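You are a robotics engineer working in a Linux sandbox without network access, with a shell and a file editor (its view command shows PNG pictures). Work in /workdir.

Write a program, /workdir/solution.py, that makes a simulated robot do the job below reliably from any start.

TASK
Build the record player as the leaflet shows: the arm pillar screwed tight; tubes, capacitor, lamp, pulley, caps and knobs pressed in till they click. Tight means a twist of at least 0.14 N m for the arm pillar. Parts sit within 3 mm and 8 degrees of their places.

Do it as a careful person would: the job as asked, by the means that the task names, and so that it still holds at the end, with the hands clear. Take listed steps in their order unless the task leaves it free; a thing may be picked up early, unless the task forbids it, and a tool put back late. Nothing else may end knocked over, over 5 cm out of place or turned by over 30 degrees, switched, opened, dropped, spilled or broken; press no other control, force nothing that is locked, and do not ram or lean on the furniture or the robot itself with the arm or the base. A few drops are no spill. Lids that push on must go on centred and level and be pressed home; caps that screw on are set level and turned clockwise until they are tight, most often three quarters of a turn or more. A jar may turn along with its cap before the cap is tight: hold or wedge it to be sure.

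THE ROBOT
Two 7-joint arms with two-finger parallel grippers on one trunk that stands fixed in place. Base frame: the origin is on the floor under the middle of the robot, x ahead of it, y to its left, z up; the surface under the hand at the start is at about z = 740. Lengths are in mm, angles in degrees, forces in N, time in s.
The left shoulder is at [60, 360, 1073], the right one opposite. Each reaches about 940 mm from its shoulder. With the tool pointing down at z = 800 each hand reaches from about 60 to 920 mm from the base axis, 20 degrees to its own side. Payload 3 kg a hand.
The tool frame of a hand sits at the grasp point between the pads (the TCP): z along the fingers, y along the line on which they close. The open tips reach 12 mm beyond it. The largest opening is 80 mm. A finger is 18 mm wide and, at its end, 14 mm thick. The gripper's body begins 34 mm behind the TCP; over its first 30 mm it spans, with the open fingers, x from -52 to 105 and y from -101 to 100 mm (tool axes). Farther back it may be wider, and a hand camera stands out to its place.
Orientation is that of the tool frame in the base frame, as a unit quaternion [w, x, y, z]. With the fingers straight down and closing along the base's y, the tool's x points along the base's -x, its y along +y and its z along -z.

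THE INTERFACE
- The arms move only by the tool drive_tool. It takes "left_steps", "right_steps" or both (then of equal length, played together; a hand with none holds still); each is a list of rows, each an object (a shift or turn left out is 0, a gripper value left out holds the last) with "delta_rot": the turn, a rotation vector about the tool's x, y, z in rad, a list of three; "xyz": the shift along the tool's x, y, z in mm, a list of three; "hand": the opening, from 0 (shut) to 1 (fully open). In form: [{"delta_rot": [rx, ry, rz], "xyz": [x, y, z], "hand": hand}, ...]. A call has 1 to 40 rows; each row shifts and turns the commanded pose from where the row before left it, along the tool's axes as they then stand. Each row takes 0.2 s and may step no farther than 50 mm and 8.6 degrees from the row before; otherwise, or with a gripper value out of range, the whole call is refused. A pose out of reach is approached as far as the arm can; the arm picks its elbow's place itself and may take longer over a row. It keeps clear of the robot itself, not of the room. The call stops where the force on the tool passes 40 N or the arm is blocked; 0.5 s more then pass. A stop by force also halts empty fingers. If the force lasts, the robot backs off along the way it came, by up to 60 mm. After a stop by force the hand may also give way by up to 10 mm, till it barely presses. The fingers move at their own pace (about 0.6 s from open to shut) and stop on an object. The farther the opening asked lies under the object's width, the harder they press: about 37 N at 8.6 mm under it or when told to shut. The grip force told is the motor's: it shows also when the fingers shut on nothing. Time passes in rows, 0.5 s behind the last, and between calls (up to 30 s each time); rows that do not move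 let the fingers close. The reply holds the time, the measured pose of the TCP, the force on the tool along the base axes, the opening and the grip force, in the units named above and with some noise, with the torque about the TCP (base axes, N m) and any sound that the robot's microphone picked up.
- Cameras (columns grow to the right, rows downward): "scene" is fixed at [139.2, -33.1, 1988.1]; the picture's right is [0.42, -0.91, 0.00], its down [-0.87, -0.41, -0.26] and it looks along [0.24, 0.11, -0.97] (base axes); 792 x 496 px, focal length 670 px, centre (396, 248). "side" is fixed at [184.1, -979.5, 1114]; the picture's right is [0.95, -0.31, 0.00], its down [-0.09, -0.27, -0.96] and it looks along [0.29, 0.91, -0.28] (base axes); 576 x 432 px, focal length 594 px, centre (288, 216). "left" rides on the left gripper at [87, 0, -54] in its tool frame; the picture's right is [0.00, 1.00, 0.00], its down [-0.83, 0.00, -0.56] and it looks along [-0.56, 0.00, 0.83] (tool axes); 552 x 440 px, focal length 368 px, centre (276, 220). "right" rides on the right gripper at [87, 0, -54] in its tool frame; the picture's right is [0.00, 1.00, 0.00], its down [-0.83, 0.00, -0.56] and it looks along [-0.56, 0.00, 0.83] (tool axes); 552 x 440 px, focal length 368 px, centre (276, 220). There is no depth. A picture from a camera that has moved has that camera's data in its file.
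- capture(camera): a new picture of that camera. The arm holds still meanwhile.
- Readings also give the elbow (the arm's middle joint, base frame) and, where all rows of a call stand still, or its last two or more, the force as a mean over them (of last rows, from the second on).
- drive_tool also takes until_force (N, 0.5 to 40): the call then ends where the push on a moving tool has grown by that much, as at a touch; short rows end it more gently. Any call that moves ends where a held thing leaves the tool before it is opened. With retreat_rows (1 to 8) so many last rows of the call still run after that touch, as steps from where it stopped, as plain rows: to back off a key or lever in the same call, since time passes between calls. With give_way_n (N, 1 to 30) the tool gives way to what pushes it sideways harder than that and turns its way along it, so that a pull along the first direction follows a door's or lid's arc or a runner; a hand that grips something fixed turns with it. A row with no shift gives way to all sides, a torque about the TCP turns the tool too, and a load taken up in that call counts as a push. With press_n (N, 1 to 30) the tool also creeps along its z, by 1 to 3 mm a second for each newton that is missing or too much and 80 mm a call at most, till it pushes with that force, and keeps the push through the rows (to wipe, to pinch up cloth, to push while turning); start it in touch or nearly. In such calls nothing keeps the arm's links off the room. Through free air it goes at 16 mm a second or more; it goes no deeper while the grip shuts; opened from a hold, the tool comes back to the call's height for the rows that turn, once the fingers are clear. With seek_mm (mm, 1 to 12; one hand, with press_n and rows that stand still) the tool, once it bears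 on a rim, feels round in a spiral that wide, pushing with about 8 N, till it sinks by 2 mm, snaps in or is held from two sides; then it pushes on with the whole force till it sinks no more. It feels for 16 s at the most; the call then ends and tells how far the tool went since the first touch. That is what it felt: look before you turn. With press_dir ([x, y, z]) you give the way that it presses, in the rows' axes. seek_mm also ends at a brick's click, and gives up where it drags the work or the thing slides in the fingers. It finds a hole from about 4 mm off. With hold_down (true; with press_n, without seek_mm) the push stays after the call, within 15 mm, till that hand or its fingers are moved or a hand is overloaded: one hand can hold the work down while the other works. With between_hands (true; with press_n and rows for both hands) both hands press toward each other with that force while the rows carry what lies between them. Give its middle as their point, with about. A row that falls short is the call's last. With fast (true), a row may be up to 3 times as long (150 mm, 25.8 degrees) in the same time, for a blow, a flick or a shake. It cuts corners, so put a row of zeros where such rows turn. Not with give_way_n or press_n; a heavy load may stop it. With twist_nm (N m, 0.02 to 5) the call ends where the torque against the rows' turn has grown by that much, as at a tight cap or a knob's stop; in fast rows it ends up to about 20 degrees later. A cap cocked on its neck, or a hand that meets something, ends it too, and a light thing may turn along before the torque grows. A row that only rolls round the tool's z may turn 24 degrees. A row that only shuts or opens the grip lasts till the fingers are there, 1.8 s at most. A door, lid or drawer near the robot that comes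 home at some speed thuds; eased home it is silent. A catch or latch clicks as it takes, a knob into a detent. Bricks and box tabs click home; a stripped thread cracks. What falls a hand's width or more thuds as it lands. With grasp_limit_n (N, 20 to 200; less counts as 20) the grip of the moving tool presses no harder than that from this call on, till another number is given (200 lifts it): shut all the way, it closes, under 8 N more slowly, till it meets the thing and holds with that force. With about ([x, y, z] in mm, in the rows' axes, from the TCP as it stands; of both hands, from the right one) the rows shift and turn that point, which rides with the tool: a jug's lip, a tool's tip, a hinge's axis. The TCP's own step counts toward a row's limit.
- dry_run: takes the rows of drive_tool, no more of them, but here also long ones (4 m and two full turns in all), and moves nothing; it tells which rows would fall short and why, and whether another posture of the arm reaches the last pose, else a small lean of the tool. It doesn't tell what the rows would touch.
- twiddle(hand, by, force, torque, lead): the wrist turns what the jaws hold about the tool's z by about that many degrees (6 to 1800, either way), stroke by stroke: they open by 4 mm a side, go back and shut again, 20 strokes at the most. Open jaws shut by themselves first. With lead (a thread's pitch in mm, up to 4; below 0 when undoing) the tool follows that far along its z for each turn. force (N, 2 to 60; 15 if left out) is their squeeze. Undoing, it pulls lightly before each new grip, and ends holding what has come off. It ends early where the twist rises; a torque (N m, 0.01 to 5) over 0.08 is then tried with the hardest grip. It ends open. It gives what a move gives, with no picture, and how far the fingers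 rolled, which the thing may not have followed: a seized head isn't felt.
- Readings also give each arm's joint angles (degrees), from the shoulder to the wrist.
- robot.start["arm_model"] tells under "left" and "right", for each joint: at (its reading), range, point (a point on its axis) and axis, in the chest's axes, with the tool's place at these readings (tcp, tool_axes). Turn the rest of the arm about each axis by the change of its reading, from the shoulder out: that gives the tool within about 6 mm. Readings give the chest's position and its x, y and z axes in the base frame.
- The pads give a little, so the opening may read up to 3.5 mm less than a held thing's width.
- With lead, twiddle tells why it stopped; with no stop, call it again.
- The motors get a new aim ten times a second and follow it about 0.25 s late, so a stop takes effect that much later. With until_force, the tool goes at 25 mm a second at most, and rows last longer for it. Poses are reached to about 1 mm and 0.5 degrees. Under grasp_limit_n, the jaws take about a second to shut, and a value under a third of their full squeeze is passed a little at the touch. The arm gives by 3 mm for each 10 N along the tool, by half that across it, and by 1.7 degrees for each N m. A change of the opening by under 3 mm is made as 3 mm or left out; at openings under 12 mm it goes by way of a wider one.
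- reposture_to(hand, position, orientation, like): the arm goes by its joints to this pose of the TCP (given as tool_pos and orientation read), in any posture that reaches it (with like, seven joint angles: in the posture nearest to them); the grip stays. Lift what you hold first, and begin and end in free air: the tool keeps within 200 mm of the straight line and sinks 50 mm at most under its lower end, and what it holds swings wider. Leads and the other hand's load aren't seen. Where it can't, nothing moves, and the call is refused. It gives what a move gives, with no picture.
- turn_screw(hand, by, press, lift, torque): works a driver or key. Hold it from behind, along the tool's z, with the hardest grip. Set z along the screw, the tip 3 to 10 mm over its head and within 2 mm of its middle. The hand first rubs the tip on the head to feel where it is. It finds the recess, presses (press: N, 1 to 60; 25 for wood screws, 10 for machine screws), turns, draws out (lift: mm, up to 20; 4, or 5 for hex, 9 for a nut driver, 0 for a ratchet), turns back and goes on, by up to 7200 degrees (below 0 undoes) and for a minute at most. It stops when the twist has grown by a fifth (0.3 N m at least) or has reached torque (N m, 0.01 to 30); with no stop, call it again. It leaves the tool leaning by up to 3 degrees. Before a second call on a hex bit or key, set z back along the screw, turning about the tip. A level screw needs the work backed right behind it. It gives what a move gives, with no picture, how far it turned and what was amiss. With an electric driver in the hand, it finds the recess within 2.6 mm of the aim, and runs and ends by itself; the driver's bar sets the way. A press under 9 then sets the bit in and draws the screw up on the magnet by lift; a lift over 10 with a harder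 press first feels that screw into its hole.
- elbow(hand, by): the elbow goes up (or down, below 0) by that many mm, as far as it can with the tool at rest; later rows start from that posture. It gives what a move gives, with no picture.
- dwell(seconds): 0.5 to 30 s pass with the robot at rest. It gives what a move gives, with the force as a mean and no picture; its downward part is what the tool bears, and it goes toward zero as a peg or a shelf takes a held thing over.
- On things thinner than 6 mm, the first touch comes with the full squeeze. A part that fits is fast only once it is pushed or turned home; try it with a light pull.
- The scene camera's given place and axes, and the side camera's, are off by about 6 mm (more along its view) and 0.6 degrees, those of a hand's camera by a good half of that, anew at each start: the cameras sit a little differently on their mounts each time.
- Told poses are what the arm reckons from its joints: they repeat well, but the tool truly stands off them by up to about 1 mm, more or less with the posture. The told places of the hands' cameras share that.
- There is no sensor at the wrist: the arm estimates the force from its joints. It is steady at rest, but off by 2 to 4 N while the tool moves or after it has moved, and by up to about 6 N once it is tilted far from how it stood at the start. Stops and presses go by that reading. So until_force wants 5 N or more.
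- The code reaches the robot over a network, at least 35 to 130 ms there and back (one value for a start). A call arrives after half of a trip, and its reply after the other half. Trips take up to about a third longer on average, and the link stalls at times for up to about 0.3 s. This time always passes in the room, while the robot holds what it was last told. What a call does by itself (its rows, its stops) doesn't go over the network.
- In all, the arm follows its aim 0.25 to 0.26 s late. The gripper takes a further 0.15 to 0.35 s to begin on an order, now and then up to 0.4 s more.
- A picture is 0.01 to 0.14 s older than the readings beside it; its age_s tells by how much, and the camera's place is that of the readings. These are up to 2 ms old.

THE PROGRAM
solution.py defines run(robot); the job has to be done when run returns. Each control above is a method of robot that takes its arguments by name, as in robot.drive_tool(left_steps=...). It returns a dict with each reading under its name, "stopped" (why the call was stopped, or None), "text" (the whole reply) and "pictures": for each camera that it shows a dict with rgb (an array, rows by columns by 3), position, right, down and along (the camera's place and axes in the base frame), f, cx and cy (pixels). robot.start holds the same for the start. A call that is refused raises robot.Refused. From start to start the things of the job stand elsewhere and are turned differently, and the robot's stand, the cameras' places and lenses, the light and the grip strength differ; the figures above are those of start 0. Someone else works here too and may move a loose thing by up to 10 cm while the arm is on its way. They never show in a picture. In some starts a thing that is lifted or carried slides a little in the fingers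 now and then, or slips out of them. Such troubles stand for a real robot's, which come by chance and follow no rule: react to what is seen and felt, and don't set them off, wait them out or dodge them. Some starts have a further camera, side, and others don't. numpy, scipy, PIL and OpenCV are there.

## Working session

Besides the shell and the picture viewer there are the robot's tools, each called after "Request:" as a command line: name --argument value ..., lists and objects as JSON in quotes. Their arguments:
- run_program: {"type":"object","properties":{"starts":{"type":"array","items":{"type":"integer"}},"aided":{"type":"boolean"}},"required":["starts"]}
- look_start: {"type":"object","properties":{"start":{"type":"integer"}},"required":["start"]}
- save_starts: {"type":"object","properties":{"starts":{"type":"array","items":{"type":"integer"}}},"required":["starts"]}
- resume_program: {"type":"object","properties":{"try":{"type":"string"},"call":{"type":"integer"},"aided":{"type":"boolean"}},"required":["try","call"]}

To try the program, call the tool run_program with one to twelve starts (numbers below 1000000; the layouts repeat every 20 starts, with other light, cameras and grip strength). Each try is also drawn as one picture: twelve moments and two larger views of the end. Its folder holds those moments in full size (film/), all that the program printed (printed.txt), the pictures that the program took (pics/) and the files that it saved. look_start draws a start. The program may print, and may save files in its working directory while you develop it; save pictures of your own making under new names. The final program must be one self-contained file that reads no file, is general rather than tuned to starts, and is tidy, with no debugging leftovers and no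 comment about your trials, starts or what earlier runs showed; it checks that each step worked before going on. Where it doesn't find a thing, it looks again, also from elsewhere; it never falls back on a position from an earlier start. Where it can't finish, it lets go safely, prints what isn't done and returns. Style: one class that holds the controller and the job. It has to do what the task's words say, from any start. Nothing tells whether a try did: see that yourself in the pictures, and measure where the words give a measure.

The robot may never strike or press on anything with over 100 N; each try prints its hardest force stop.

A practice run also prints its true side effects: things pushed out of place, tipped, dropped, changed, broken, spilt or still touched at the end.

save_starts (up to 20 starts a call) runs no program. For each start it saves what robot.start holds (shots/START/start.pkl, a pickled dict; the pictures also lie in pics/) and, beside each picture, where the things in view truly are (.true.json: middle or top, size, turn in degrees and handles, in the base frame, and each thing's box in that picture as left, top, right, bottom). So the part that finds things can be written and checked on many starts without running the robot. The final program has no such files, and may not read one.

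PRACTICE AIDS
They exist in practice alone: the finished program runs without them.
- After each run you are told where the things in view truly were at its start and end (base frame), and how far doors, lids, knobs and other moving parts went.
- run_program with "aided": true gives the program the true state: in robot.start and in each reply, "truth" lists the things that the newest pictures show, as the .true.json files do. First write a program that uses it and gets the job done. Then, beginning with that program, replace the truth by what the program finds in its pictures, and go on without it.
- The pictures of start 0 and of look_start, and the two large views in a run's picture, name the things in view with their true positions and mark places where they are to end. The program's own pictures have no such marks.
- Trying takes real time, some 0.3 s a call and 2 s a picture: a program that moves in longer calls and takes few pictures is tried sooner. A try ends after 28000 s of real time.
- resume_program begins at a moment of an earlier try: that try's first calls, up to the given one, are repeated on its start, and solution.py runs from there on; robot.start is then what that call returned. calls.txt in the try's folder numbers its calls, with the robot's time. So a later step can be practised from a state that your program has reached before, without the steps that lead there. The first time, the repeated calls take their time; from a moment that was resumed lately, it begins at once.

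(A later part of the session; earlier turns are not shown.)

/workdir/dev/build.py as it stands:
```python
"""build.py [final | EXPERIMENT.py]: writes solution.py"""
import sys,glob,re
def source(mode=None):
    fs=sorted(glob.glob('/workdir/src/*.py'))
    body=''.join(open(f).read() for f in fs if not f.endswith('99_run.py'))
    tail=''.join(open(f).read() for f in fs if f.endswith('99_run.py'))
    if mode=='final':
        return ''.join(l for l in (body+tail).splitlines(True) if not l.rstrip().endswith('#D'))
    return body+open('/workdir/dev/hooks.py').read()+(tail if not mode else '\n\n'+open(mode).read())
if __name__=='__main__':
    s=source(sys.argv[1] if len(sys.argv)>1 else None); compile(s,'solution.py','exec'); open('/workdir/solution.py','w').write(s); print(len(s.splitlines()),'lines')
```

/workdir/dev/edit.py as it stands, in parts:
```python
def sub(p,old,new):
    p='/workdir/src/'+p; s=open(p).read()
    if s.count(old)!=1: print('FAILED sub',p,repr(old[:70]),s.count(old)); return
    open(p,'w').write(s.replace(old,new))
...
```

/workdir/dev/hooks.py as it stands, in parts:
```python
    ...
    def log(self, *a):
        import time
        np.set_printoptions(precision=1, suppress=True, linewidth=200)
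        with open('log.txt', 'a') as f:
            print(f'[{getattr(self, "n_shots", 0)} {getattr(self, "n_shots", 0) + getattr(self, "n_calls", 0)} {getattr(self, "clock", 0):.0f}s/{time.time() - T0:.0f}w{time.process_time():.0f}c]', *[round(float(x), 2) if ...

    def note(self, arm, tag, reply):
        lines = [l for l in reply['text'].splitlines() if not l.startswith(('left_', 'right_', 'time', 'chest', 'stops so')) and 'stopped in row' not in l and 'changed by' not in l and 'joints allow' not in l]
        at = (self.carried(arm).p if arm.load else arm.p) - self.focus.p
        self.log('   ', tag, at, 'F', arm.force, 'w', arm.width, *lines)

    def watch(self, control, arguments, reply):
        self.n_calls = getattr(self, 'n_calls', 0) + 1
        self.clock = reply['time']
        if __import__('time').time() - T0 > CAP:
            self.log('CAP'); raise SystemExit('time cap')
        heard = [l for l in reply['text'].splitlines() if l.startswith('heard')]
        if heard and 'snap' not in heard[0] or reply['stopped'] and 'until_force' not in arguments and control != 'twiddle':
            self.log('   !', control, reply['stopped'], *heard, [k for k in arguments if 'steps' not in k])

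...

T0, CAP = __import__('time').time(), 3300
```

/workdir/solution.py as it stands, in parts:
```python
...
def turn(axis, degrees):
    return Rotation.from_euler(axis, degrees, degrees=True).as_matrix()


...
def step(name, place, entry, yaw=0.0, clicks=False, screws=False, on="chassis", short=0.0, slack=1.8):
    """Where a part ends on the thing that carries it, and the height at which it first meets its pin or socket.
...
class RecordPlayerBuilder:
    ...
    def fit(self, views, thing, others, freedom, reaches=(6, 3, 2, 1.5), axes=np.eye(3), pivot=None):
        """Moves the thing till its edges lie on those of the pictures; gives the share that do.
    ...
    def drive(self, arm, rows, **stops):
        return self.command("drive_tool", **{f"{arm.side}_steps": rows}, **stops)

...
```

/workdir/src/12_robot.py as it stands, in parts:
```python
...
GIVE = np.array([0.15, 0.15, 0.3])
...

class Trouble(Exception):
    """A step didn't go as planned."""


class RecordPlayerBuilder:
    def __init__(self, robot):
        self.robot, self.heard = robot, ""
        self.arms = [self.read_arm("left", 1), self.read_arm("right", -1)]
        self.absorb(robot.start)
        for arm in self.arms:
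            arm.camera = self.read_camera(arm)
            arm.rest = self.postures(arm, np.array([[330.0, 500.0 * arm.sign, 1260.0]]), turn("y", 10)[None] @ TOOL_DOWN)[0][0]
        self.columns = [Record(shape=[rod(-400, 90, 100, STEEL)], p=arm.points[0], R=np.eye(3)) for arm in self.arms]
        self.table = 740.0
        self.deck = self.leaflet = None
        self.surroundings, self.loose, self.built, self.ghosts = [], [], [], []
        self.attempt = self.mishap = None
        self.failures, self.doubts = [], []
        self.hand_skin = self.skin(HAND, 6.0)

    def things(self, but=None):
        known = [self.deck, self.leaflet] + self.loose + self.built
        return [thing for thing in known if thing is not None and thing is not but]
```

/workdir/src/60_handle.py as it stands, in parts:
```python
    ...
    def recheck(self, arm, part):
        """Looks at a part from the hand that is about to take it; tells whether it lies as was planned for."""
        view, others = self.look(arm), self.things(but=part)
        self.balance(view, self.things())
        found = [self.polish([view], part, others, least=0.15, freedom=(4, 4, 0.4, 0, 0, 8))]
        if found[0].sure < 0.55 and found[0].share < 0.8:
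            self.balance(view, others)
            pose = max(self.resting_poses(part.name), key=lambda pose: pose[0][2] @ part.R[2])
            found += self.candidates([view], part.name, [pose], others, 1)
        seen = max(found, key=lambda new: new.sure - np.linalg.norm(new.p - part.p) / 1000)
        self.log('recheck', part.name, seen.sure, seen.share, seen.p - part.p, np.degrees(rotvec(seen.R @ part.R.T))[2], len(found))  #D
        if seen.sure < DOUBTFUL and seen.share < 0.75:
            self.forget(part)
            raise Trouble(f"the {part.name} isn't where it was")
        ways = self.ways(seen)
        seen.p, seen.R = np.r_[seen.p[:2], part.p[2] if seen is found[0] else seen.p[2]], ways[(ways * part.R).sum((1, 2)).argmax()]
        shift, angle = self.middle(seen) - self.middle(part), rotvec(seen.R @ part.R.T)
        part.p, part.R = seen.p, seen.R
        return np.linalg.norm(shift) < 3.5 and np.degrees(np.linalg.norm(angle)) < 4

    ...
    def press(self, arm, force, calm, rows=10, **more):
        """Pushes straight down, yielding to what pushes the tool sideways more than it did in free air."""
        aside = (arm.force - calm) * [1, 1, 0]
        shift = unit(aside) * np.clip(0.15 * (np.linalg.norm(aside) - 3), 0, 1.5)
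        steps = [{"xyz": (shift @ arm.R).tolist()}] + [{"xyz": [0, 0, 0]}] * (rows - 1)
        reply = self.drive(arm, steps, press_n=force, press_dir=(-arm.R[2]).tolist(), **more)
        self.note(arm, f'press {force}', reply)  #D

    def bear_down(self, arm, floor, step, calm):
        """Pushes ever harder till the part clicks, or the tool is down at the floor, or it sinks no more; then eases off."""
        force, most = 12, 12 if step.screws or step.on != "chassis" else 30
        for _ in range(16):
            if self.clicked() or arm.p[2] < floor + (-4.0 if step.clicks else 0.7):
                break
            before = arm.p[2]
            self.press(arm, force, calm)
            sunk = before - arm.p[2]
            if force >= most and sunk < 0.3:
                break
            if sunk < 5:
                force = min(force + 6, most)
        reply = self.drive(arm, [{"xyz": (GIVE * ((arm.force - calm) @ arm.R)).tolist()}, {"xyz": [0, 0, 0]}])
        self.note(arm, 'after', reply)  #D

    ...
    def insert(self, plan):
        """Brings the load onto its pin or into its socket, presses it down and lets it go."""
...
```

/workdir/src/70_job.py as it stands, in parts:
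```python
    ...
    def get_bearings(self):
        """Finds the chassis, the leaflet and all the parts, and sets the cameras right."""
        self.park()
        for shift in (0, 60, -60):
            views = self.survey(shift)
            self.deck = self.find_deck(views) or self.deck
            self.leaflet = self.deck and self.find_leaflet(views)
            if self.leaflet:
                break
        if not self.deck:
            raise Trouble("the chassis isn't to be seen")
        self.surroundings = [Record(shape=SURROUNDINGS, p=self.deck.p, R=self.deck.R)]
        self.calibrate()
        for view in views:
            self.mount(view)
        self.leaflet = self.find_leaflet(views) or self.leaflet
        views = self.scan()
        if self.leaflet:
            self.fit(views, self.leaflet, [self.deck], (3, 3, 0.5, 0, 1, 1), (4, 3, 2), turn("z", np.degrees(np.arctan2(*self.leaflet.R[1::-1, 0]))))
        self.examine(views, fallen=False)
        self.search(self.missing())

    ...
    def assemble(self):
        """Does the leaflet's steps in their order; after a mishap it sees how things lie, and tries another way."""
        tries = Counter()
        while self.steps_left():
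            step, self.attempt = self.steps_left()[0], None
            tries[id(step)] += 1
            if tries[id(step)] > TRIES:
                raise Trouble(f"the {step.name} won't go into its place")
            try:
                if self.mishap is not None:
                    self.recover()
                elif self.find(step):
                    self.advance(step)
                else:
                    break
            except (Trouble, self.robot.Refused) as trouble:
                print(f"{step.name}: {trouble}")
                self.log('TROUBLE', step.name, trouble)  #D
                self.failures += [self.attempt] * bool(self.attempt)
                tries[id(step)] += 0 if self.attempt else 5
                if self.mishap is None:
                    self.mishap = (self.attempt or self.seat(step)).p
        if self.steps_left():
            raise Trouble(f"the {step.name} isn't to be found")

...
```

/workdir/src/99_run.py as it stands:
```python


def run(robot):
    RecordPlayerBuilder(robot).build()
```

Request:
run_program --starts '[10,13,16,17,18,19]' --aided true

```text
start 10: the program ran to its end; ended at 2009 s after 1244 calls; force stops 0; side effects: none; picture: runs/024_start10/film.png
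truly, at the start (base frame, mm): idler wheel middle [549.0, 189.0, 745.0], turned -90.0 degrees; platter bearing middle [477.0, 111.0, 750.0], turned -156.0 degrees; platter middle [748.0, 372.0, 760.0], turned -74.0 degrees; output transformer middle [841.0, -409.0, 760.0], turned -79.0 degrees; arm rest middle [734.0, -454.0, 762.0], turned 31.0 degrees; tone arm middle [773.0, -326.0, 753.0], turned 98.0 degrees; counterweight middle [729.0, -249.0, 747.0], turned 5.0 degrees; motor pulley middle [547.0, 441.0, 749.0], turned -121.0 degrees; spindle cap middle [854.0, 137.0, 748.0], turned -111.0 degrees; amplifier tube middle [475.0, 36.0, 755.0], turned 92.0 degrees; amplifier tube middle [545.0, 352.0, 755.0], turned 57.0 degrees; capacitor middle [503.0, -453.0, 756.0], turned 143.0 degrees; pilot lamp middle [859.0, -80.0, 749.0], turned 49.0 degrees; arm pillar middle [492.0, -165.0, 753.0], turned 51.0 degrees; pivot cap middle [809.0, -249.0, 748.0], turned 175.0 degrees; control knob middle [713.0, -532.0, 749.0], turned -119.0 degrees
truly, at the end (base frame, mm): idler wheel middle [650.0, -43.0, 811.0], turned -111.0 degrees; platter bearing middle [650.0, 18.0, 812.0], turned -123.0 degrees; platter middle [650.0, 18.0, 827.0], turned -115.0 degrees; output transformer middle [766.0, -80.0, 822.0], turned -90.0 degrees; arm rest middle [623.0, -172.0, 824.0], turned 89.0 degrees; tone arm middle [676.0, -173.0, 851.0], turned -90.0 degrees; counterweight middle [774.0, -173.0, 854.0], turned -115.0 degrees; motor pulley middle [671.0, -22.0, 811.0], turned 152.0 degrees; spindle cap middle [650.0, 18.0, 855.0], turned 7.0 degrees; amplifier tube middle [771.0, 89.0, 839.0], turned 92.0 degrees; amplifier tube middle [770.0, 39.0, 839.0], turned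 80.0 degrees; capacitor middle [769.0, -15.0, 831.0], turned -81.0 degrees; pilot lamp middle [709.0, -111.0, 814.0], turned -44.0 degrees; arm pillar middle [735.0, -173.0, 832.0], turned -69.0 degrees; pivot cap middle [735.0, -173.0, 859.0], turned -126.0 degrees; control knob middle [573.0, -110.0, 811.0], turned -89.0 degrees
All 18 parts are fitted; the arm pillar was tightened to 0.25 N m.

start 13: the program ran to its end; ended at 2022 s after 1237 calls; force stops 0; side effects: none; picture: runs/024_start13/film.png
truly, at the start (base frame, mm): idler wheel middle [503.0, 331.0, 745.0], turned 174.0 degrees; platter bearing middle [556.0, 465.0, 750.0], turned -43.0 degrees; platter middle [760.0, 334.0, 760.0], turned -87.0 degrees; output transformer middle [801.0, -410.0, 760.0], turned -143.0 degrees; arm rest middle [599.0, -281.0, 762.0], turned -127.0 degrees; tone arm middle [576.0, -221.0, 753.0], turned -87.0 degrees; counterweight middle [499.0, -308.0, 747.0], turned -68.0 degrees; motor pulley middle [454.0, 406.0, 749.0], turned 109.0 degrees; spindle cap middle [467.0, -9.0, 748.0], turned -7.0 degrees; amplifier tube middle [605.0, 283.0, 755.0], turned -18.0 degrees; amplifier tube middle [448.0, 69.0, 755.0], turned -47.0 degrees; capacitor middle [554.0, -466.0, 756.0], turned -10.0 degrees; pilot lamp middle [493.0, -404.0, 749.0], turned 174.0 degrees; arm pillar middle [727.0, -480.0, 753.0], turned -78.0 degrees; pivot cap middle [451.0, -100.0, 748.0], turned -26.0 degrees; control knob middle [540.0, -377.0, 749.0], turned 164.0 degrees
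truly, at the end (base frame, mm): idler wheel middle [601.0, 8.0, 811.0], turned 55.0 degrees; platter bearing middle [601.0, 68.0, 812.0], turned -93.0 degrees; platter middle [601.0, 68.0, 827.0], turned -106.0 degrees; output transformer middle [717.0, -27.0, 822.0], turned -90.0 degrees; arm rest middle [576.0, -123.0, 824.0], turned -90.0 degrees; tone arm middle [629.0, -122.0, 851.0], turned -90.0 degrees; counterweight middle [728.0, -121.0, 854.0], turned -19.0 degrees; motor pulley middle [622.0, 28.0, 811.0], turned 29.0 degrees; spindle cap middle [601.0, 68.0, 855.0], turned -97.0 degrees; amplifier tube middle [721.0, 90.0, 839.0], turned 78.0 degrees; amplifier tube middle [721.0, 140.0, 839.0], turned 56.0 degrees; capacitor middle [722.0, 38.0, 831.0], turned -65.0 degrees; pilot lamp middle [661.0, -60.0, 814.0], turned -57.0 degrees; arm pillar middle [687.0, -122.0, 832.0], turned -45.0 degrees; pivot cap middle [687.0, -122.0, 859.0], turned -15.0 degrees; control knob middle [525.0, -60.0, 811.0], turned -158.0 degrees
All 18 parts are fitted; the arm pillar was tightened to 0.25 N m.

start 16: the program ran to its end; ended at 2122 s after 1250 calls; force stops 0; side effects: none; picture: runs/024_start16/film.png
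truly, at the start (base frame, mm): idler wheel middle [371.0, 94.0, 745.0], turned 2.0 degrees; platter bearing middle [458.0, 156.0, 750.0], turned 120.0 degrees; platter middle [691.0, 302.0, 760.0], turned 3.0 degrees; output transformer middle [809.0, -489.0, 760.0], turned 119.0 degrees; arm rest middle [664.0, -552.0, 762.0], turned 97.0 degrees; tone arm middle [494.0, -373.0, 753.0], turned 106.0 degrees; counterweight middle [409.0, -125.0, 747.0], turned -75.0 degrees; motor pulley middle [633.0, 164.0, 749.0], turned -110.0 degrees; spindle cap middle [435.0, 209.0, 748.0], turned -147.0 degrees; amplifier tube middle [382.0, -3.0, 755.0], turned -92.0 degrees; amplifier tube middle [414.0, 332.0, 755.0], turned 85.0 degrees; capacitor middle [626.0, -615.0, 756.0], turned 177.0 degrees; pilot lamp middle [402.0, -234.0, 749.0], turned -43.0 degrees; arm pillar middle [447.0, -638.0, 753.0], turned 42.0 degrees; pivot cap middle [753.0, -203.0, 748.0], turned -153.0 degrees; control knob middle [579.0, -463.0, 749.0], turned 47.0 degrees
truly, at the end (base frame, mm): idler wheel middle [551.0, -93.0, 811.0], turned -38.0 degrees; platter middle [551.0, -32.0, 827.0], turned -37.0 degrees; output transformer middle [667.0, -129.0, 822.0], turned 90.0 degrees; arm rest middle [525.0, -222.0, 824.0], turned -90.0 degrees; tone arm middle [578.0, -222.0, 851.0], turned -90.0 degrees; counterweight middle [676.0, -222.0, 854.0], turned -125.0 degrees; spindle cap middle [551.0, -32.0, 855.0], turned -168.0 degrees; amplifier tube middle [671.0, 40.0, 839.0], turned 38.0 degrees; amplifier tube middle [671.0, -10.0, 839.0], turned -80.0 degrees; capacitor middle [671.0, -65.0, 831.0], turned -58.0 degrees; pilot lamp middle [611.0, -160.0, 814.0], turned 15.0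 degrees; arm pillar middle [637.0, -222.0, 832.0], turned -27.0 degrees; pivot cap middle [637.0, -222.0, 859.0], turned -103.0 degrees; control knob middle [519.0, -160.0, 811.0], turned 84.0 degrees; control knob middle [475.0, -160.0, 811.0], turned -31.0 degrees; speed knob middle [565.0, -160.0, 811.0], turned -27.0 degrees
tube: the tube isn't where it was
All 18 parts are fitted; the arm pillar was tightened to 0.25 N m.

start 17: the program ran to its end; ended at 2573 s after 1534 calls; force stops 0; side effects: none; picture: runs/024_start17/film.png
truly, at the start (base frame, mm): idler wheel middle [490.0, 291.0, 745.0], turned 38.0 degrees; platter bearing middle [396.0, 265.0, 750.0], turned -41.0 degrees; platter middle [693.0, 442.0, 760.0], turned -110.0 degrees; output transformer middle [764.0, -301.0, 760.0], turned -27.0 degrees; arm rest middle [648.0, -286.0, 762.0], turned -99.0 degrees; tone arm middle [585.0, -190.0, 753.0], turned -89.0 degrees; counterweight middle [536.0, -321.0, 747.0], turned -106.0 degrees; motor pulley middle [386.0, 92.0, 749.0], turned 17.0 degrees; spindle cap middle [428.0, 520.0, 748.0], turned -23.0 degrees; amplifier tube middle [444.0, 451.0, 755.0], turned 17.0 degrees; amplifier tube middle [595.0, 275.0, 755.0], turned 109.0 degrees; capacitor middle [594.0, -394.0, 756.0], turned 101.0 degrees; pilot lamp middle [596.0, -289.0, 749.0], turned 63.0 degrees; arm pillar middle [741.0, -205.0, 753.0], turned 73.0 degrees; pivot cap middle [407.0, -269.0, 748.0], turned -125.0 degrees; control knob middle [744.0, -59.0, 749.0], turned 162.0 degrees
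truly, at the end (base frame, mm): platter bearing middle [551.0, 118.0, 812.0], turned -152.0 degrees; platter middle [551.0, 118.0, 827.0], turned -141.0 degrees; output transformer middle [667.0, 21.0, 822.0], turned 90.0 degrees; arm rest middle [525.0, -72.0, 824.0], turned -91.0 degrees; tone arm middle [578.0, -72.0, 851.0], turned -91.0 degrees; counterweight middle [676.0, -73.0, 854.0], turned -84.0 degrees; motor pulley middle [572.0, 78.0, 811.0], turned 68.0 degrees; spindle cap middle [551.0, 118.0, 855.0], turned -116.0 degrees; amplifier tube middle [671.0, 140.0, 839.0], turned 41.0 degrees; amplifier tube middle [671.0, 190.0, 839.0], turned 49.0 degrees; capacitor middle [671.0, 85.0, 830.0], turned -50.0 degrees; pilot lamp middle [611.0, -10.0, 814.0], turned -75.0 degrees; arm pillar middle [637.0, -72.0, 832.0], turned -99.0 degrees; pivot cap middle [637.0, -72.0, 859.0], turned -146.0 degrees; control knob middle [475.0, -10.0, 811.0], turned -137.0 degrees; control knob middle [519.0, -10.0, 811.0], turned 60.0 degrees
bearing: it found no way there; nothing moved
pivot cap: the pivot cap slipped out of the fingers
All 18 parts are fitted; the arm pillar was tightened to 0.25 N m.

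start 18: the program ran to its end; ended at 1927 s after 1190 calls; force stops 0; side effects: none; picture: runs/024_start18/film.png
truly, at the start (base frame, mm): idler wheel middle [430.0, 342.0, 745.0], turned 144.0 degrees; platter bearing middle [419.0, 208.0, 750.0], turned -45.0 degrees; platter middle [656.0, 298.0, 760.0], turned -65.0 degrees; output transformer middle [631.0, -526.0, 760.0], turned 27.0 degrees; arm rest middle [631.0, -606.0, 762.0], turned 161.0 degrees; tone arm middle [496.0, -337.0, 753.0], turned -99.0 degrees; counterweight middle [634.0, -431.0, 747.0], turned -33.0 degrees; motor pulley middle [358.0, 195.0, 749.0], turned -110.0 degrees; spindle cap middle [366.0, -36.0, 748.0], turned 97.0 degrees; amplifier tube middle [335.0, 310.0, 755.0], turned -84.0 degrees; capacitor middle [501.0, -526.0, 756.0], turned -86.0 degrees; pilot lamp middle [443.0, -410.0, 749.0], turned 92.0 degrees; arm pillar middle [689.0, -325.0, 753.0], turned 32.0 degrees; pivot cap middle [359.0, -167.0, 748.0], turned 55.0 degrees; control knob middle [424.0, -608.0, 749.0], turned -58.0 degrees; control knob middle [724.0, -398.0, 749.0], turned -4.0 degrees
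truly, at the end (base frame, mm): idler wheel middle [501.0, -93.0, 811.0], turned -5.0 degrees; platter bearing middle [501.0, -32.0, 813.0], turned -106.0 degrees; platter middle [500.0, -32.0, 827.0], turned -115.0 degrees; output transformer middle [617.0, -129.0, 822.0], turned 90.0 degrees; arm rest middle [475.0, -222.0, 824.0], turned -90.0 degrees; tone arm middle [528.0, -222.0, 851.0], turned -90.0 degrees; counterweight middle [626.0, -223.0, 854.0], turned -13.0 degrees; motor pulley middle [522.0, -72.0, 811.0], turned 175.0 degrees; spindle cap middle [501.0, -32.0, 855.0], turned -153.0 degrees; amplifier tube middle [621.0, 40.0, 839.0], turned 50.0 degrees; amplifier tube middle [621.0, -10.0, 839.0], turned 42.0 degrees; capacitor middle [621.0, -65.0, 831.0], turned -30.0 degrees; pilot lamp middle [561.0, -160.0, 814.0], turned 82.0 degrees; arm pillar middle [587.0, -222.0, 832.0], turned -56.0 degrees; pivot cap middle [587.0, -222.0, 859.0], turned 65.0 degrees; control knob middle [425.0, -160.0, 811.0], turned 12.0 degrees
lamp: the lamp isn't where it was
All 18 parts are fitted; the arm pillar was tightened to 0.25 N m.

start 19: the program ran to its end; ended at 2047 s after 1280 calls; force stops 2, the hardest at 40 N; side effects: none; picture: runs/024_start19/film.png
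truly, at the start (base frame, mm): idler wheel middle [384.0, 163.0, 745.0], turned -24.0 degrees; platter bearing middle [385.0, 388.0, 750.0], turned -118.0 degrees; platter middle [607.0, 414.0, 760.0], turned 31.0 degrees; output transformer middle [745.0, 50.0, 760.0], turned -83.0 degrees; arm rest middle [630.0, -290.0, 762.0], turned -164.0 degrees; tone arm middle [520.0, -172.0, 753.0], turned -65.0 degrees; counterweight middle [700.0, -156.0, 747.0], turned -30.0 degrees; motor pulley middle [454.0, 402.0, 749.0], turned 5.0 degrees; spindle cap middle [757.0, 245.0, 748.0], turned -5.0 degrees; amplifier tube middle [416.0, 259.0, 755.0], turned -65.0 degrees; amplifier tube middle [432.0, 317.0, 755.0], turned -54.0 degrees; capacitor middle [370.0, -6.0, 756.0], turned -40.0 degrees; pilot lamp middle [436.0, -381.0, 749.0], turned 131.0 degrees; arm pillar middle [767.0, -164.0, 753.0], turned -154.0 degrees; pivot cap middle [564.0, -395.0, 748.0], turned -51.0 degrees; control knob middle [381.0, -256.0, 749.0], turned 69.0 degrees
truly, at the end (base frame, mm): idler wheel middle [551.0, 107.0, 811.0], turned 27.0 degrees; platter bearing middle [552.0, 169.0, 812.0], turned 159.0 degrees; platter middle [551.0, 168.0, 827.0], turned 2.0 degrees; output transformer middle [667.0, 72.0, 822.0], turned -90.0 degrees; arm rest middle [526.0, -22.0, 824.0], turned -90.0 degrees; tone arm middle [578.0, -22.0, 851.0], turned -90.0 degrees; counterweight middle [677.0, -22.0, 854.0], turned -74.0 degrees; motor pulley middle [572.0, 128.0, 811.0], turned -76.0 degrees; spindle cap middle [551.0, 168.0, 855.0], turned -45.0 degrees; amplifier tube middle [671.0, 240.0, 839.0], turned 64.0 degrees; amplifier tube middle [671.0, 190.0, 839.0], turned 55.0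 degrees; capacitor middle [671.0, 136.0, 830.0], turned -60.0 degrees; pilot lamp middle [611.0, 40.0, 814.0], turned -97.0 degrees; arm pillar middle [637.0, -22.0, 832.0], turned -87.0 degrees; pivot cap middle [637.0, -22.0, 859.0], turned 0.0 degrees; control knob middle [519.0, 40.0, 811.0], turned 120.0 degrees
bearing: the hand is held back on its way up
tube: the fingers met something beside the tube
All 18 parts are fitted; the arm pillar was tightened to 0.25 N m.
```

```bash
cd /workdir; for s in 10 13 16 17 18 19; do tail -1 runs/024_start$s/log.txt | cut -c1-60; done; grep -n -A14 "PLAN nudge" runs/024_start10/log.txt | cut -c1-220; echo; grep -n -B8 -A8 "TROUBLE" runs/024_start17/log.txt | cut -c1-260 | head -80
```

```text
[141 1226 1985s/2208w418c]     after [ 0.   0.6 -1.7] F [-2.
[139 1217 1992s/2171w293c]     after [-0.8 -0.4 -0.1] F [ 4.
[146 1232 2097s/2206w327c]     after [-0.3  0.3 -0.2] F [-1.
[183 1512 2544s/2398w348c]     after [-0.3  0.1 -0.6] F [-0.
[139 1169 1897s/2040w271c]     after [-0.9  0.1  0.3] F [ 1.
[148 1262 2024s/2115w234c]     after [-0.8 -0.   0.1] F [-3.
158:[76 554 877s/1222w318c] PLAN nudge right 64.11 pitch 16.47 [ 5.7 27.4 30.4] 0.0 [8. 8. 8. 8.] relay
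159-[77 578 952s/1259w318c]    truth pilot lamp [183.5 -90.9 -53.3] tilt 90 yaw -48.0
160-[80 589 964s/1267w319c] deck 0.95 0.95 [0.3 0.5 0. ] -0.07
161-[80 589 964s/1280w332c] found lamp [ 848.9 -148.5  749.3] [-1.  0.  0.] 0.55
162-[80 589 964s/1280w332c] stock 4 missing []
163-[80 589 964s/1288w339c] PLAN lamp right 31.78 pitch 100.0 [-6.  -2.5 16.5] 22.66 [8. 8.] relay
164-[81 595 994s/1302w340c] recheck lamp 0.49 0.59 [ 0.1 -0.1 -0. ] 0.64 2
165-[82 598 1001s/1306w341c] recheck lamp 0.52 0.64 [0.4 0.1 0. ] -0.47 2
166-[82 609 1014s/1315w341c]    touch [-2.2 -1.6  4.6] [10.   2.8 -3.4]
167-[82 610 1016s/1319w341c]    touch [-3.7 -2.4  4.9] [-0.7  0.2  0.4]
168-[82 612 1018s/1321w341c] at grasp [-2.7  0.4 -3.4] [-0.1 -0.2  0.2]
169-[82 613 1019s/1322w341c] grip 19.2 22.66 [-1.9  0.5  0.1]
170-[82 613 1019s/1323w342c]    way 6 47 11.42 [43.7 42.9 42.3 41.4 48.1 45.6 44.3 37.  37.  37.  37.  37. ]
171-[82 616 1026s/1328w342c]    carry 12 [ 10.5   0.1 -17.7  -0.2  20.5  -1.   -8.4] 1.34
172-[82 619 1030s/1333w342c]    carry 12 [ 11.4  -2.4 -14.8   1.5  15.9  -3.8  -7.8] 1.09

16-[34 125 165s/291w75c] found arm rest [ 647.8 -286.   739.9] [0. 0. 1.] 0.6
17-[34 125 165s/291w75c] found arm pillar [ 731.7 -233.3  753.2] [-1.  0.  0.] 0.56
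18-[34 125 165s/291w75c] found tube [607.3 240.7 757.2] [-1.   0.  -0.1] 0.53
19-[34 125 165s/291w75c] stock 16 missing []
20-[34 125 165s/329w91c] PLAN bearing right 2.88 pitch 45.0 [ 0.  0. 17.] 21.8 [8. 8.] seat
21-[34 126 197s/343w91c]    refused right [ 52.3  34.1   1.6  91.9 -11.5  80.3 -14.3] [ 72.3  50.3   0.   68.1 -41.1  84.3 -54.9] 2
22-[34 127 198s/344w91c]    refused right [ 61.6  42.4   1.8  79.6 -27.   82.9 -34.2] [ 72.3  50.3   0.   68.1 -41.1  84.3 -54.9] 1
23-[34 128 200s/345w91c]    refused right [ 65.7  46.2   2.5  74.  -34.9  83.8 -44.2] [ 72.3  50.3   0.   68.1 -41.1  84.3 -54.9] 0
24:[34 128 200s/345w91c] TROUBLE bearing it found no way there; nothing moved
25-[38 142 215s/355w92c] deck 0.97 0.97 [0.5 0.6 0. ] -0.05
26-[38 142 215s/356w93c] stock 4 missing []
27-[38 142 215s/371w107c] PLAN bearing left 2.98 pitch 45.0 [ 0.  0. 17.] 21.8 [8. 8.] seat
28-[39 148 240s/382w107c] recheck bearing 0.64 0.84 [ 0.1 -0.4  0.1] -0.0 1
29-[40 151 246s/386w107c] recheck bearing 0.56 0.72 [0.  0.2 0.1] 0.0 1
30-[40 163 261s/394w107c] at grasp [-0.6 -0.4 -0.4] [-0.1 -0.  -0.2]
31-[40 164 262s/395w107c] grip 19.9 21.8 [-0.1  1.5 -0.4]
32-[40 164 262s/396w108c]    way 7 28 15.26 [ 36.2  55.8  80.4  90.  101.4 117.  151.5]
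--
393-[174 1433 2421s/2295w337c] inspect counterweight 0.58 0.79 h 0.3 aside 0.71 askew 1.32 7
394-[174 1433 2421s/2298w340c] PLAN pivot cap left 0.98 pitch 0.0 [ 0.  0. 14.] 21.3 [8. 3.] seat
395-[175 1439 2435s/2305w340c] recheck pivot cap 0.78 0.88 [-0.8  0.6  0.1] -0.0 1
396-[176 1442 2442s/2308w340c] recheck pivot cap 0.57 0.8 [-0.1  0.6  0.4] 0.0 1
397-[176 1454 2457s/2316w340c] at grasp [-0.3  0.3 -0. ] [0.  0.  0.2]
398-[176 1455 2458s/2316w340c] grip 21.1 21.3 [-0.9  0.2 -1.1]
399-[176 1455 2458s/2317w341c]    way 5 32 12.03 [ 33.   33.   33.   33.   43.8  77.6 111.8 150.7]
400-[176 1457 2463s/2323w341c]    ! drive_tool stopped in row 11 (left hand): the held thing left the tool; the commanded pose is now the measured one []
401:[176 1457 2463s/2323w341c] TROUBLE pivot cap the pivot cap slipped out of the fingers
402-[177 1462 2470s/2326w341c]    truth pivot cap [ -63.8 -296.   -53.9] tilt 0 yaw -105.0
403-[180 1473 2483s/2334w342c] deck 0.95 0.95 [-0.3 -0.4  0. ] -0.02
404-[180 1473 2483s/2337w344c] found pivot cap [ 510.2 -246.5  739.9] [0. 0. 1.] 0.68
405-[180 1473 2483s/2337w344c] stock 4 missing []
406-[180 1473 2483s/2339w346c] PLAN pivot cap left 1.0 pitch 0.0 [ 0.  0. 14.] 21.3 [8. 8.] seat
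407-[181 1477 2492s/2343w347c] recheck pivot cap 0.84 0.95 [-0.1  0.4  0.4] -0.0 1
408-[182 1480 2499s/2347w347c] recheck pivot cap 0.72 0.86 [ 0.1  0.3 -0.1] -0.0 1
409-[182 1492 2513s/2354w347c] at grasp [-0.2  0.5 -0.7] [ 0.2 -0.  -0. ]
```

```bash
cd /workdir; grep -n -B10 -A12 "TROUBLE" runs/024_start19/log.txt | cut -c1-300 | head -90
```

```text
46-[39 186 314s/436w84c]     press 30 [ 0.  -0.8  0.2] F [ 2.4 -4.1 15.1] w 20.1
47-[39 187 314s/437w84c]     after [-0.  -0.8  0.2] F [ 4.1 -2.2  3.5] w 20.1
48-[42 201 331s/452w85c] inspect bearing 0.73 0.91 h 2.21 aside 0.29 askew 3.12 20
49-[43 208 347s/462w86c] seat 0.89 [-0.3  0.7  0.2]
50-[43 219 360s/470w86c] top [ 0.1 -0.4 -0.1]
51-[43 220 363s/473w86c]     press 12 [0.4 0.6 1.4] F [-4.3 -5.4 11.2] w 12.4
52-[43 221 366s/477w86c]     press 18 [0.6 0.9 0.9] F [-7.8 -7.3 18.1] w 12.4
53-[43 222 368s/481w86c]     press 24 [0.2 0.9 0. ] F [-7.7 -7.2 24.5] w 12.4
54-[43 223 369s/482w86c]     after [0.1 0.9 0.1] F [-2.2 -2.5 11.1] w 12.1
55-[43 224 370s/484w86c]    ! drive_tool stopped in row 3 (right hand): the force on the tool passed its limit at 40 N (the readings are from after the stop); the commanded pose is now the measured one []
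56:[43 224 370s/484w86c] TROUBLE bearing the hand is held back on its way up
57-[47 240 388s/499w87c] deck 0.95 0.95 [-0.1 -0.1  0. ] -0.01
58-[47 240 388s/500w88c] stock 4 missing []
59-[49 247 397s/508w89c] inspect bearing 0.74 0.94 h 0.07 aside 0.71 askew 0.53 20
60-[49 247 397s/516w96c] PLAN pulley left 2.51 pitch 15.0 [ 0.  0. 17.] 15.8 [8. 8.] seat
61-[50 253 414s/527w96c] recheck pulley 0.81 0.95 [ 0.2 -0.3  0.1] -0.0 1
62-[51 256 420s/531w96c] recheck pulley 0.79 0.92 [-0.1 -0.2  0.2] 0.0 1
63-[51 268 434s/539w96c] at grasp [-0.3 -0.1 -0.1] [0.1 0.1 0. ]
64-[51 269 435s/540w96c] grip 14.9 15.8 [-0.3  0.3 -1.4]
65-[51 269 435s/541w97c]    way 7 32 13.98 [ 36.   51.1  52.4  72.3  97.4 103.  143.3 149.6]
66-[51 271 440s/546w97c]    carry 11 [-5.5  0.1  5.3 -0.1 -3.6  0.3  2.6] 0.45
67-[51 272 443s/549w97c]    carry 10 [-10.4   0.4  10.7  -0.1  -5.9   0.7   4.2] 1.1
68-[51 273 445s/552w97c]    carry 10 [-15.4   1.   16.1  -0.7  -7.9   2.2   4.9] 0.76
--
155-[80 577 919s/1026w151c]    carry 11 [-9.9  0.6 14.9  1.  -9.9 -3.4  4.8] 1.69
156-[81 582 923s/1031w151c] seat 0.71 [ 0.3  0.1 -0.3]
157-[81 591 934s/1042w151c]     down 2.0 False [ 0.4 -0.3  2.2] F [-1.7 -2.4 -4. ] w 25.7
158-[81 592 935s/1046w151c]     down -2.0 False [-0.2 -0.1  0.9] F [-1.5 -2.   0.4] w 25.7
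159-[81 593 938s/1053w151c]     press 12 [-0.1 -0.3 -0.2] F [-6.  -4.3 12.8] w 25.7 heard: snap
160-[81 594 939s/1056w151c]     after [-0.1 -0.4 -0.2] F [-1.4 -4.8  2.2] w 25.7
161-[82 599 945s/1069w154c] PLAN tube left 14.79 pitch -80.0 [ 0.  0. 15.] 30.4 [8. 8.] relay
162-[83 605 956s/1075w155c] recheck tube 0.6 0.67 [ 0.6 -0.2 -0.1] -1.19 1
163-[84 608 962s/1082w157c] recheck tube 0.51 0.6 [-0.  -0.2 -0.2] 0.34 2
164-[84 618 975s/1089w157c]    touch [ 0.3 -0.4  7. ] [ 1.2 -0.3 -0.7]
165:[84 619 976s/1090w157c] TROUBLE tube the fingers met something beside the tube
166-[88 633 993s/1102w158c] deck 0.97 0.97 [0.8 0.2 0. ] 0.08
167-[88 633 993s/1103w158c] stock 4 missing []
168-[88 633 993s/1111w163c] PLAN tube left 17.75 pitch -85.0 [-2.5  0.  15. ] 30.4 [8. 8.] relay
169-[89 638 1004s/1117w164c] recheck tube 0.57 0.64 [ 0.2  0.1 -0.2] -0.52 1
170-[90 641 1010s/1122w164c] recheck tube 0.55 0.66 [-0.  -0.8 -0. ] 0.31 1
171-[90 647 1019s/1129w164c] at grasp [ 0.4 -0.3 -0.2] [ 0.2  0.  -0.6]
172-[90 648 1021s/1133w164c] grip 29.4 30.4 [ 1.1  0.1 -1.1]
173-[90 648 1021s/1134w164c]    way 5 17 10.35 [ 94.5 100.8  68.3  39.4  38.5]
174-[90 651 1026s/1140w164c]    carry 8 [ 15.7  -0.4 -14.4  -0.    5.9  -0.6  -4.7] 1.78
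175-[90 654 1031s/1144w165c]    carry 8 [ 30.3  -6.4 -26.3   2.1  23.3  -6.  -16.4] 0.4
176-[90 659 1038s/1150w165c]    touch [-0.1  0.   1.8] [ 0.6  0.4 -1.8]
177-[90 660 1039s/1151w165c] put down [454.6 419.7 757.8] 1.8
```

```bash
cd /workdir; sed -n 222,232p runs/024_start19/calls.txt | cut -c1-250; python dev/build.py final; awk '{ if (length($0)>130) print FILENAME": "FNR": "length($0)}' solution.py | wc -l; awk '{ if (length($0)>140) print FNR": "length($0)}' solution.py; python - <<'E'
import re,ast
s=open('/workdir/solution.py').read(); t=ast.parse(s)
names=[n.name for n in ast.walk(t) if isinstance(n,ast.FunctionDef)]+[x.id for n in t.body if isinstance(n,ast.Assign) for tt in n.targets for x in ast.walk(tt) if isinstance(x,ast.Name)]
print([n for n in names if len(re.findall(r'\b'+n+r'\b',s))<2])
# unused locals
for f in ast.walk(t):
    if isinstance(f,ast.FunctionDef):
        st={n.id for n in ast.walk(f) if isinstance(n,ast.Name) and isinstance(n.ctx,ast.Store)}|{a.arg for a in f.args.args}
        ld={n.id for n in ast.walk(f) if isinstance(n,ast.Name) and isinstance(n.ctx,ast.Load)}
        u=st-ld-{'_','self'}
        if u: print(f.name,u)
E
grep -c "slipped" runs/022_start*/log.txt runs/021_start*/log.txt runs/024_start*/log.txt
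```

```text
222 368.1 s drive_tool
223 369.1 s drive_tool
224 370.1 s drive_tool
225 371.8 s drive_tool
226 373.4 s drive_tool
227 375.0 s reposture_to
228 376.0 s drive_tool
229 376.1 s capture
230 377.8 s reposture_to
231 379.4 s reposture_to
232 380.4 s drive_tool
1973 lines
16
1832: 149
['run', '__init__']
press {'reply'}
bear_down {'reply'}
runs/022_start3/log.txt:0
runs/022_start5/log.txt:0
runs/022_start6/log.txt:0
runs/022_start7/log.txt:2
runs/022_start8/log.txt:0
runs/022_start9/log.txt:0
runs/021_start0/log.txt:0
runs/021_start1/log.txt:2
runs/021_start2/log.txt:0
runs/021_start3/log.txt:4
runs/021_start4/log.txt:2
runs/021_start5/log.txt:1
runs/024_start10/log.txt:0
runs/024_start13/log.txt:0
runs/024_start16/log.txt:0
runs/024_start17/log.txt:1
runs/024_start18/log.txt:0
runs/024_start19/log.txt:0
```

```bash
cd /workdir; cp -r src dev/src_v2; cat > /tmp/e.py <<'E'
import sys,glob,re; sys.path.insert(0,'/workdir/dev')
from edit import *
sub('12_robot.py','''class Trouble(Exception):
    """A step didn't go as planned."""


class RecordPlayerBuilder:
    def __init__(self, robot):
        self.robot, self.heard = robot, ""
''','''class RecordPlayerBuilder:
    """The controller and the job. A move that doesn't go as planned raises RuntimeError."""

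    def __init__(self, robot):
        self.robot, self.heard = robot, ""
        self.troubles = (RuntimeError, ValueError, robot.Refused)
''')
for f in glob.glob('/workdir/src/*.py'):
    s=open(f).read(); s=s.replace('except (Trouble, self.robot.Refused) as','except self.troubles as').replace('raise Trouble(','raise RuntimeError('); open(f,'w').write(s)
sub('60_handle.py','''        reply = self.drive(arm, steps, press_n=force, press_dir=(-arm.R[2]).tolist(), **more)
        self.note(arm, f'press {force}', reply)  #D''','''        self.drive(arm, steps, press_n=force, press_dir=(-arm.R[2]).tolist(), **more)
        self.note(arm, f'press {force}', self.last)  #D''')
sub('60_handle.py','''        reply = self.drive(arm, [{"xyz": (GIVE * ((arm.force - calm) @ arm.R)).tolist()}, {"xyz": [0, 0, 0]}])
        self.note(arm, 'after', reply)  #D''','''        self.drive(arm, [{"xyz": (GIVE * ((arm.force - calm) @ arm.R)).tolist()}, {"xyz": [0, 0, 0]}])
        self.note(arm, 'after', self.last)  #D''')
sub('70_job.py','''            self.fit(views, self.leaflet, [self.deck], (3, 3, 0.5, 0, 1, 1), (4, 3, 2), turn("z", np.degrees(np.arctan2(*self.leaflet.R[1::-1, 0]))))
''','''            axes = turn("z", np.degrees(np.arctan2(*self.leaflet.R[1::-1, 0])))
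            self.fit(views, self.leaflet, [self.deck], (3, 3, 0.5, 0, 1, 1), (4, 3, 2), axes)
''')
s=open('/workdir/dev/hooks.py').read()
s=s.replace("        self.clock = reply['time']\n","        self.clock, self.last = reply['time'], reply\n").replace("T0, CAP = __import__('time').time(), 3300","T0, CAP, Trouble = __import__('time').time(), 4500, RuntimeError")
open('/workdir/dev/hooks.py','w').write(s)
s=open('/workdir/src/70_job.py').read()
s=s.replace("self.log('TROUBLE', step.name, trouble)  #D","self.log('TROUBLE', step.name, trouble, __import__('traceback').format_exc() if isinstance(trouble, ValueError) else '')  #D")
open('/workdir/src/70_job.py','w').write(s)
E
python /tmp/e.py; for f in src/*.py; do echo "== $f: first: [$(head -1 $f)] last: [$(tail -1 $f | cut -c1-50)]"; done; python dev/build.py final; grep -n "Trouble" solution.py; python - <<'E'
import re
s=open('/workdir/solution.py').read()
for m in re.finditer(r'\n\n\n    ',s): print('double blank',s[:m.start()].count('\n'))
for m in re.finditer(r'[^\n]\n    (def |@|# ---)',s):
    l=s[:m.start()+1].split('\n')[-1]
    if not l.strip().startswith('@'): print('no blank',s[:m.start()].count('\n'),l[:60])
E
```

```text
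== src/00_head.py: first: ["""Builds the record player of the leaflet with two arms and their hand cameras.] last: []
== src/10_models.py: first: [DECK_HALF = (121.0, 166.0)] last: []
== src/12_robot.py: first: [def mirrored(opening, pieces):] last: []
== src/20_vision.py: first: [    # ------------------------------------------------------------------ models in pictures] last: []
== src/30_find.py: first: [    # ------------------------------------------------------------------ finding things] last: [                self.log('found', part.name, part.]
== src/40_arms.py: first: [] last: [            self.travel(arm, arm.rest)]
== src/45_look.py: first: [] last: [        return Record(p=(pads.p - view.p) @ view.R]
== src/50_plan.py: first: [] last: [                      R=base.R @ turn("z", step.ya]
== src/60_handle.py: first: [] last: [            self.doubts.append(f"the {step.name} i]
== src/70_job.py: first: [] last: [            print(f"All {len(STEPS)} parts are fit]
== src/99_run.py: first: [] last: [    RecordPlayerBuilder(robot).build()]
1973 lines
```

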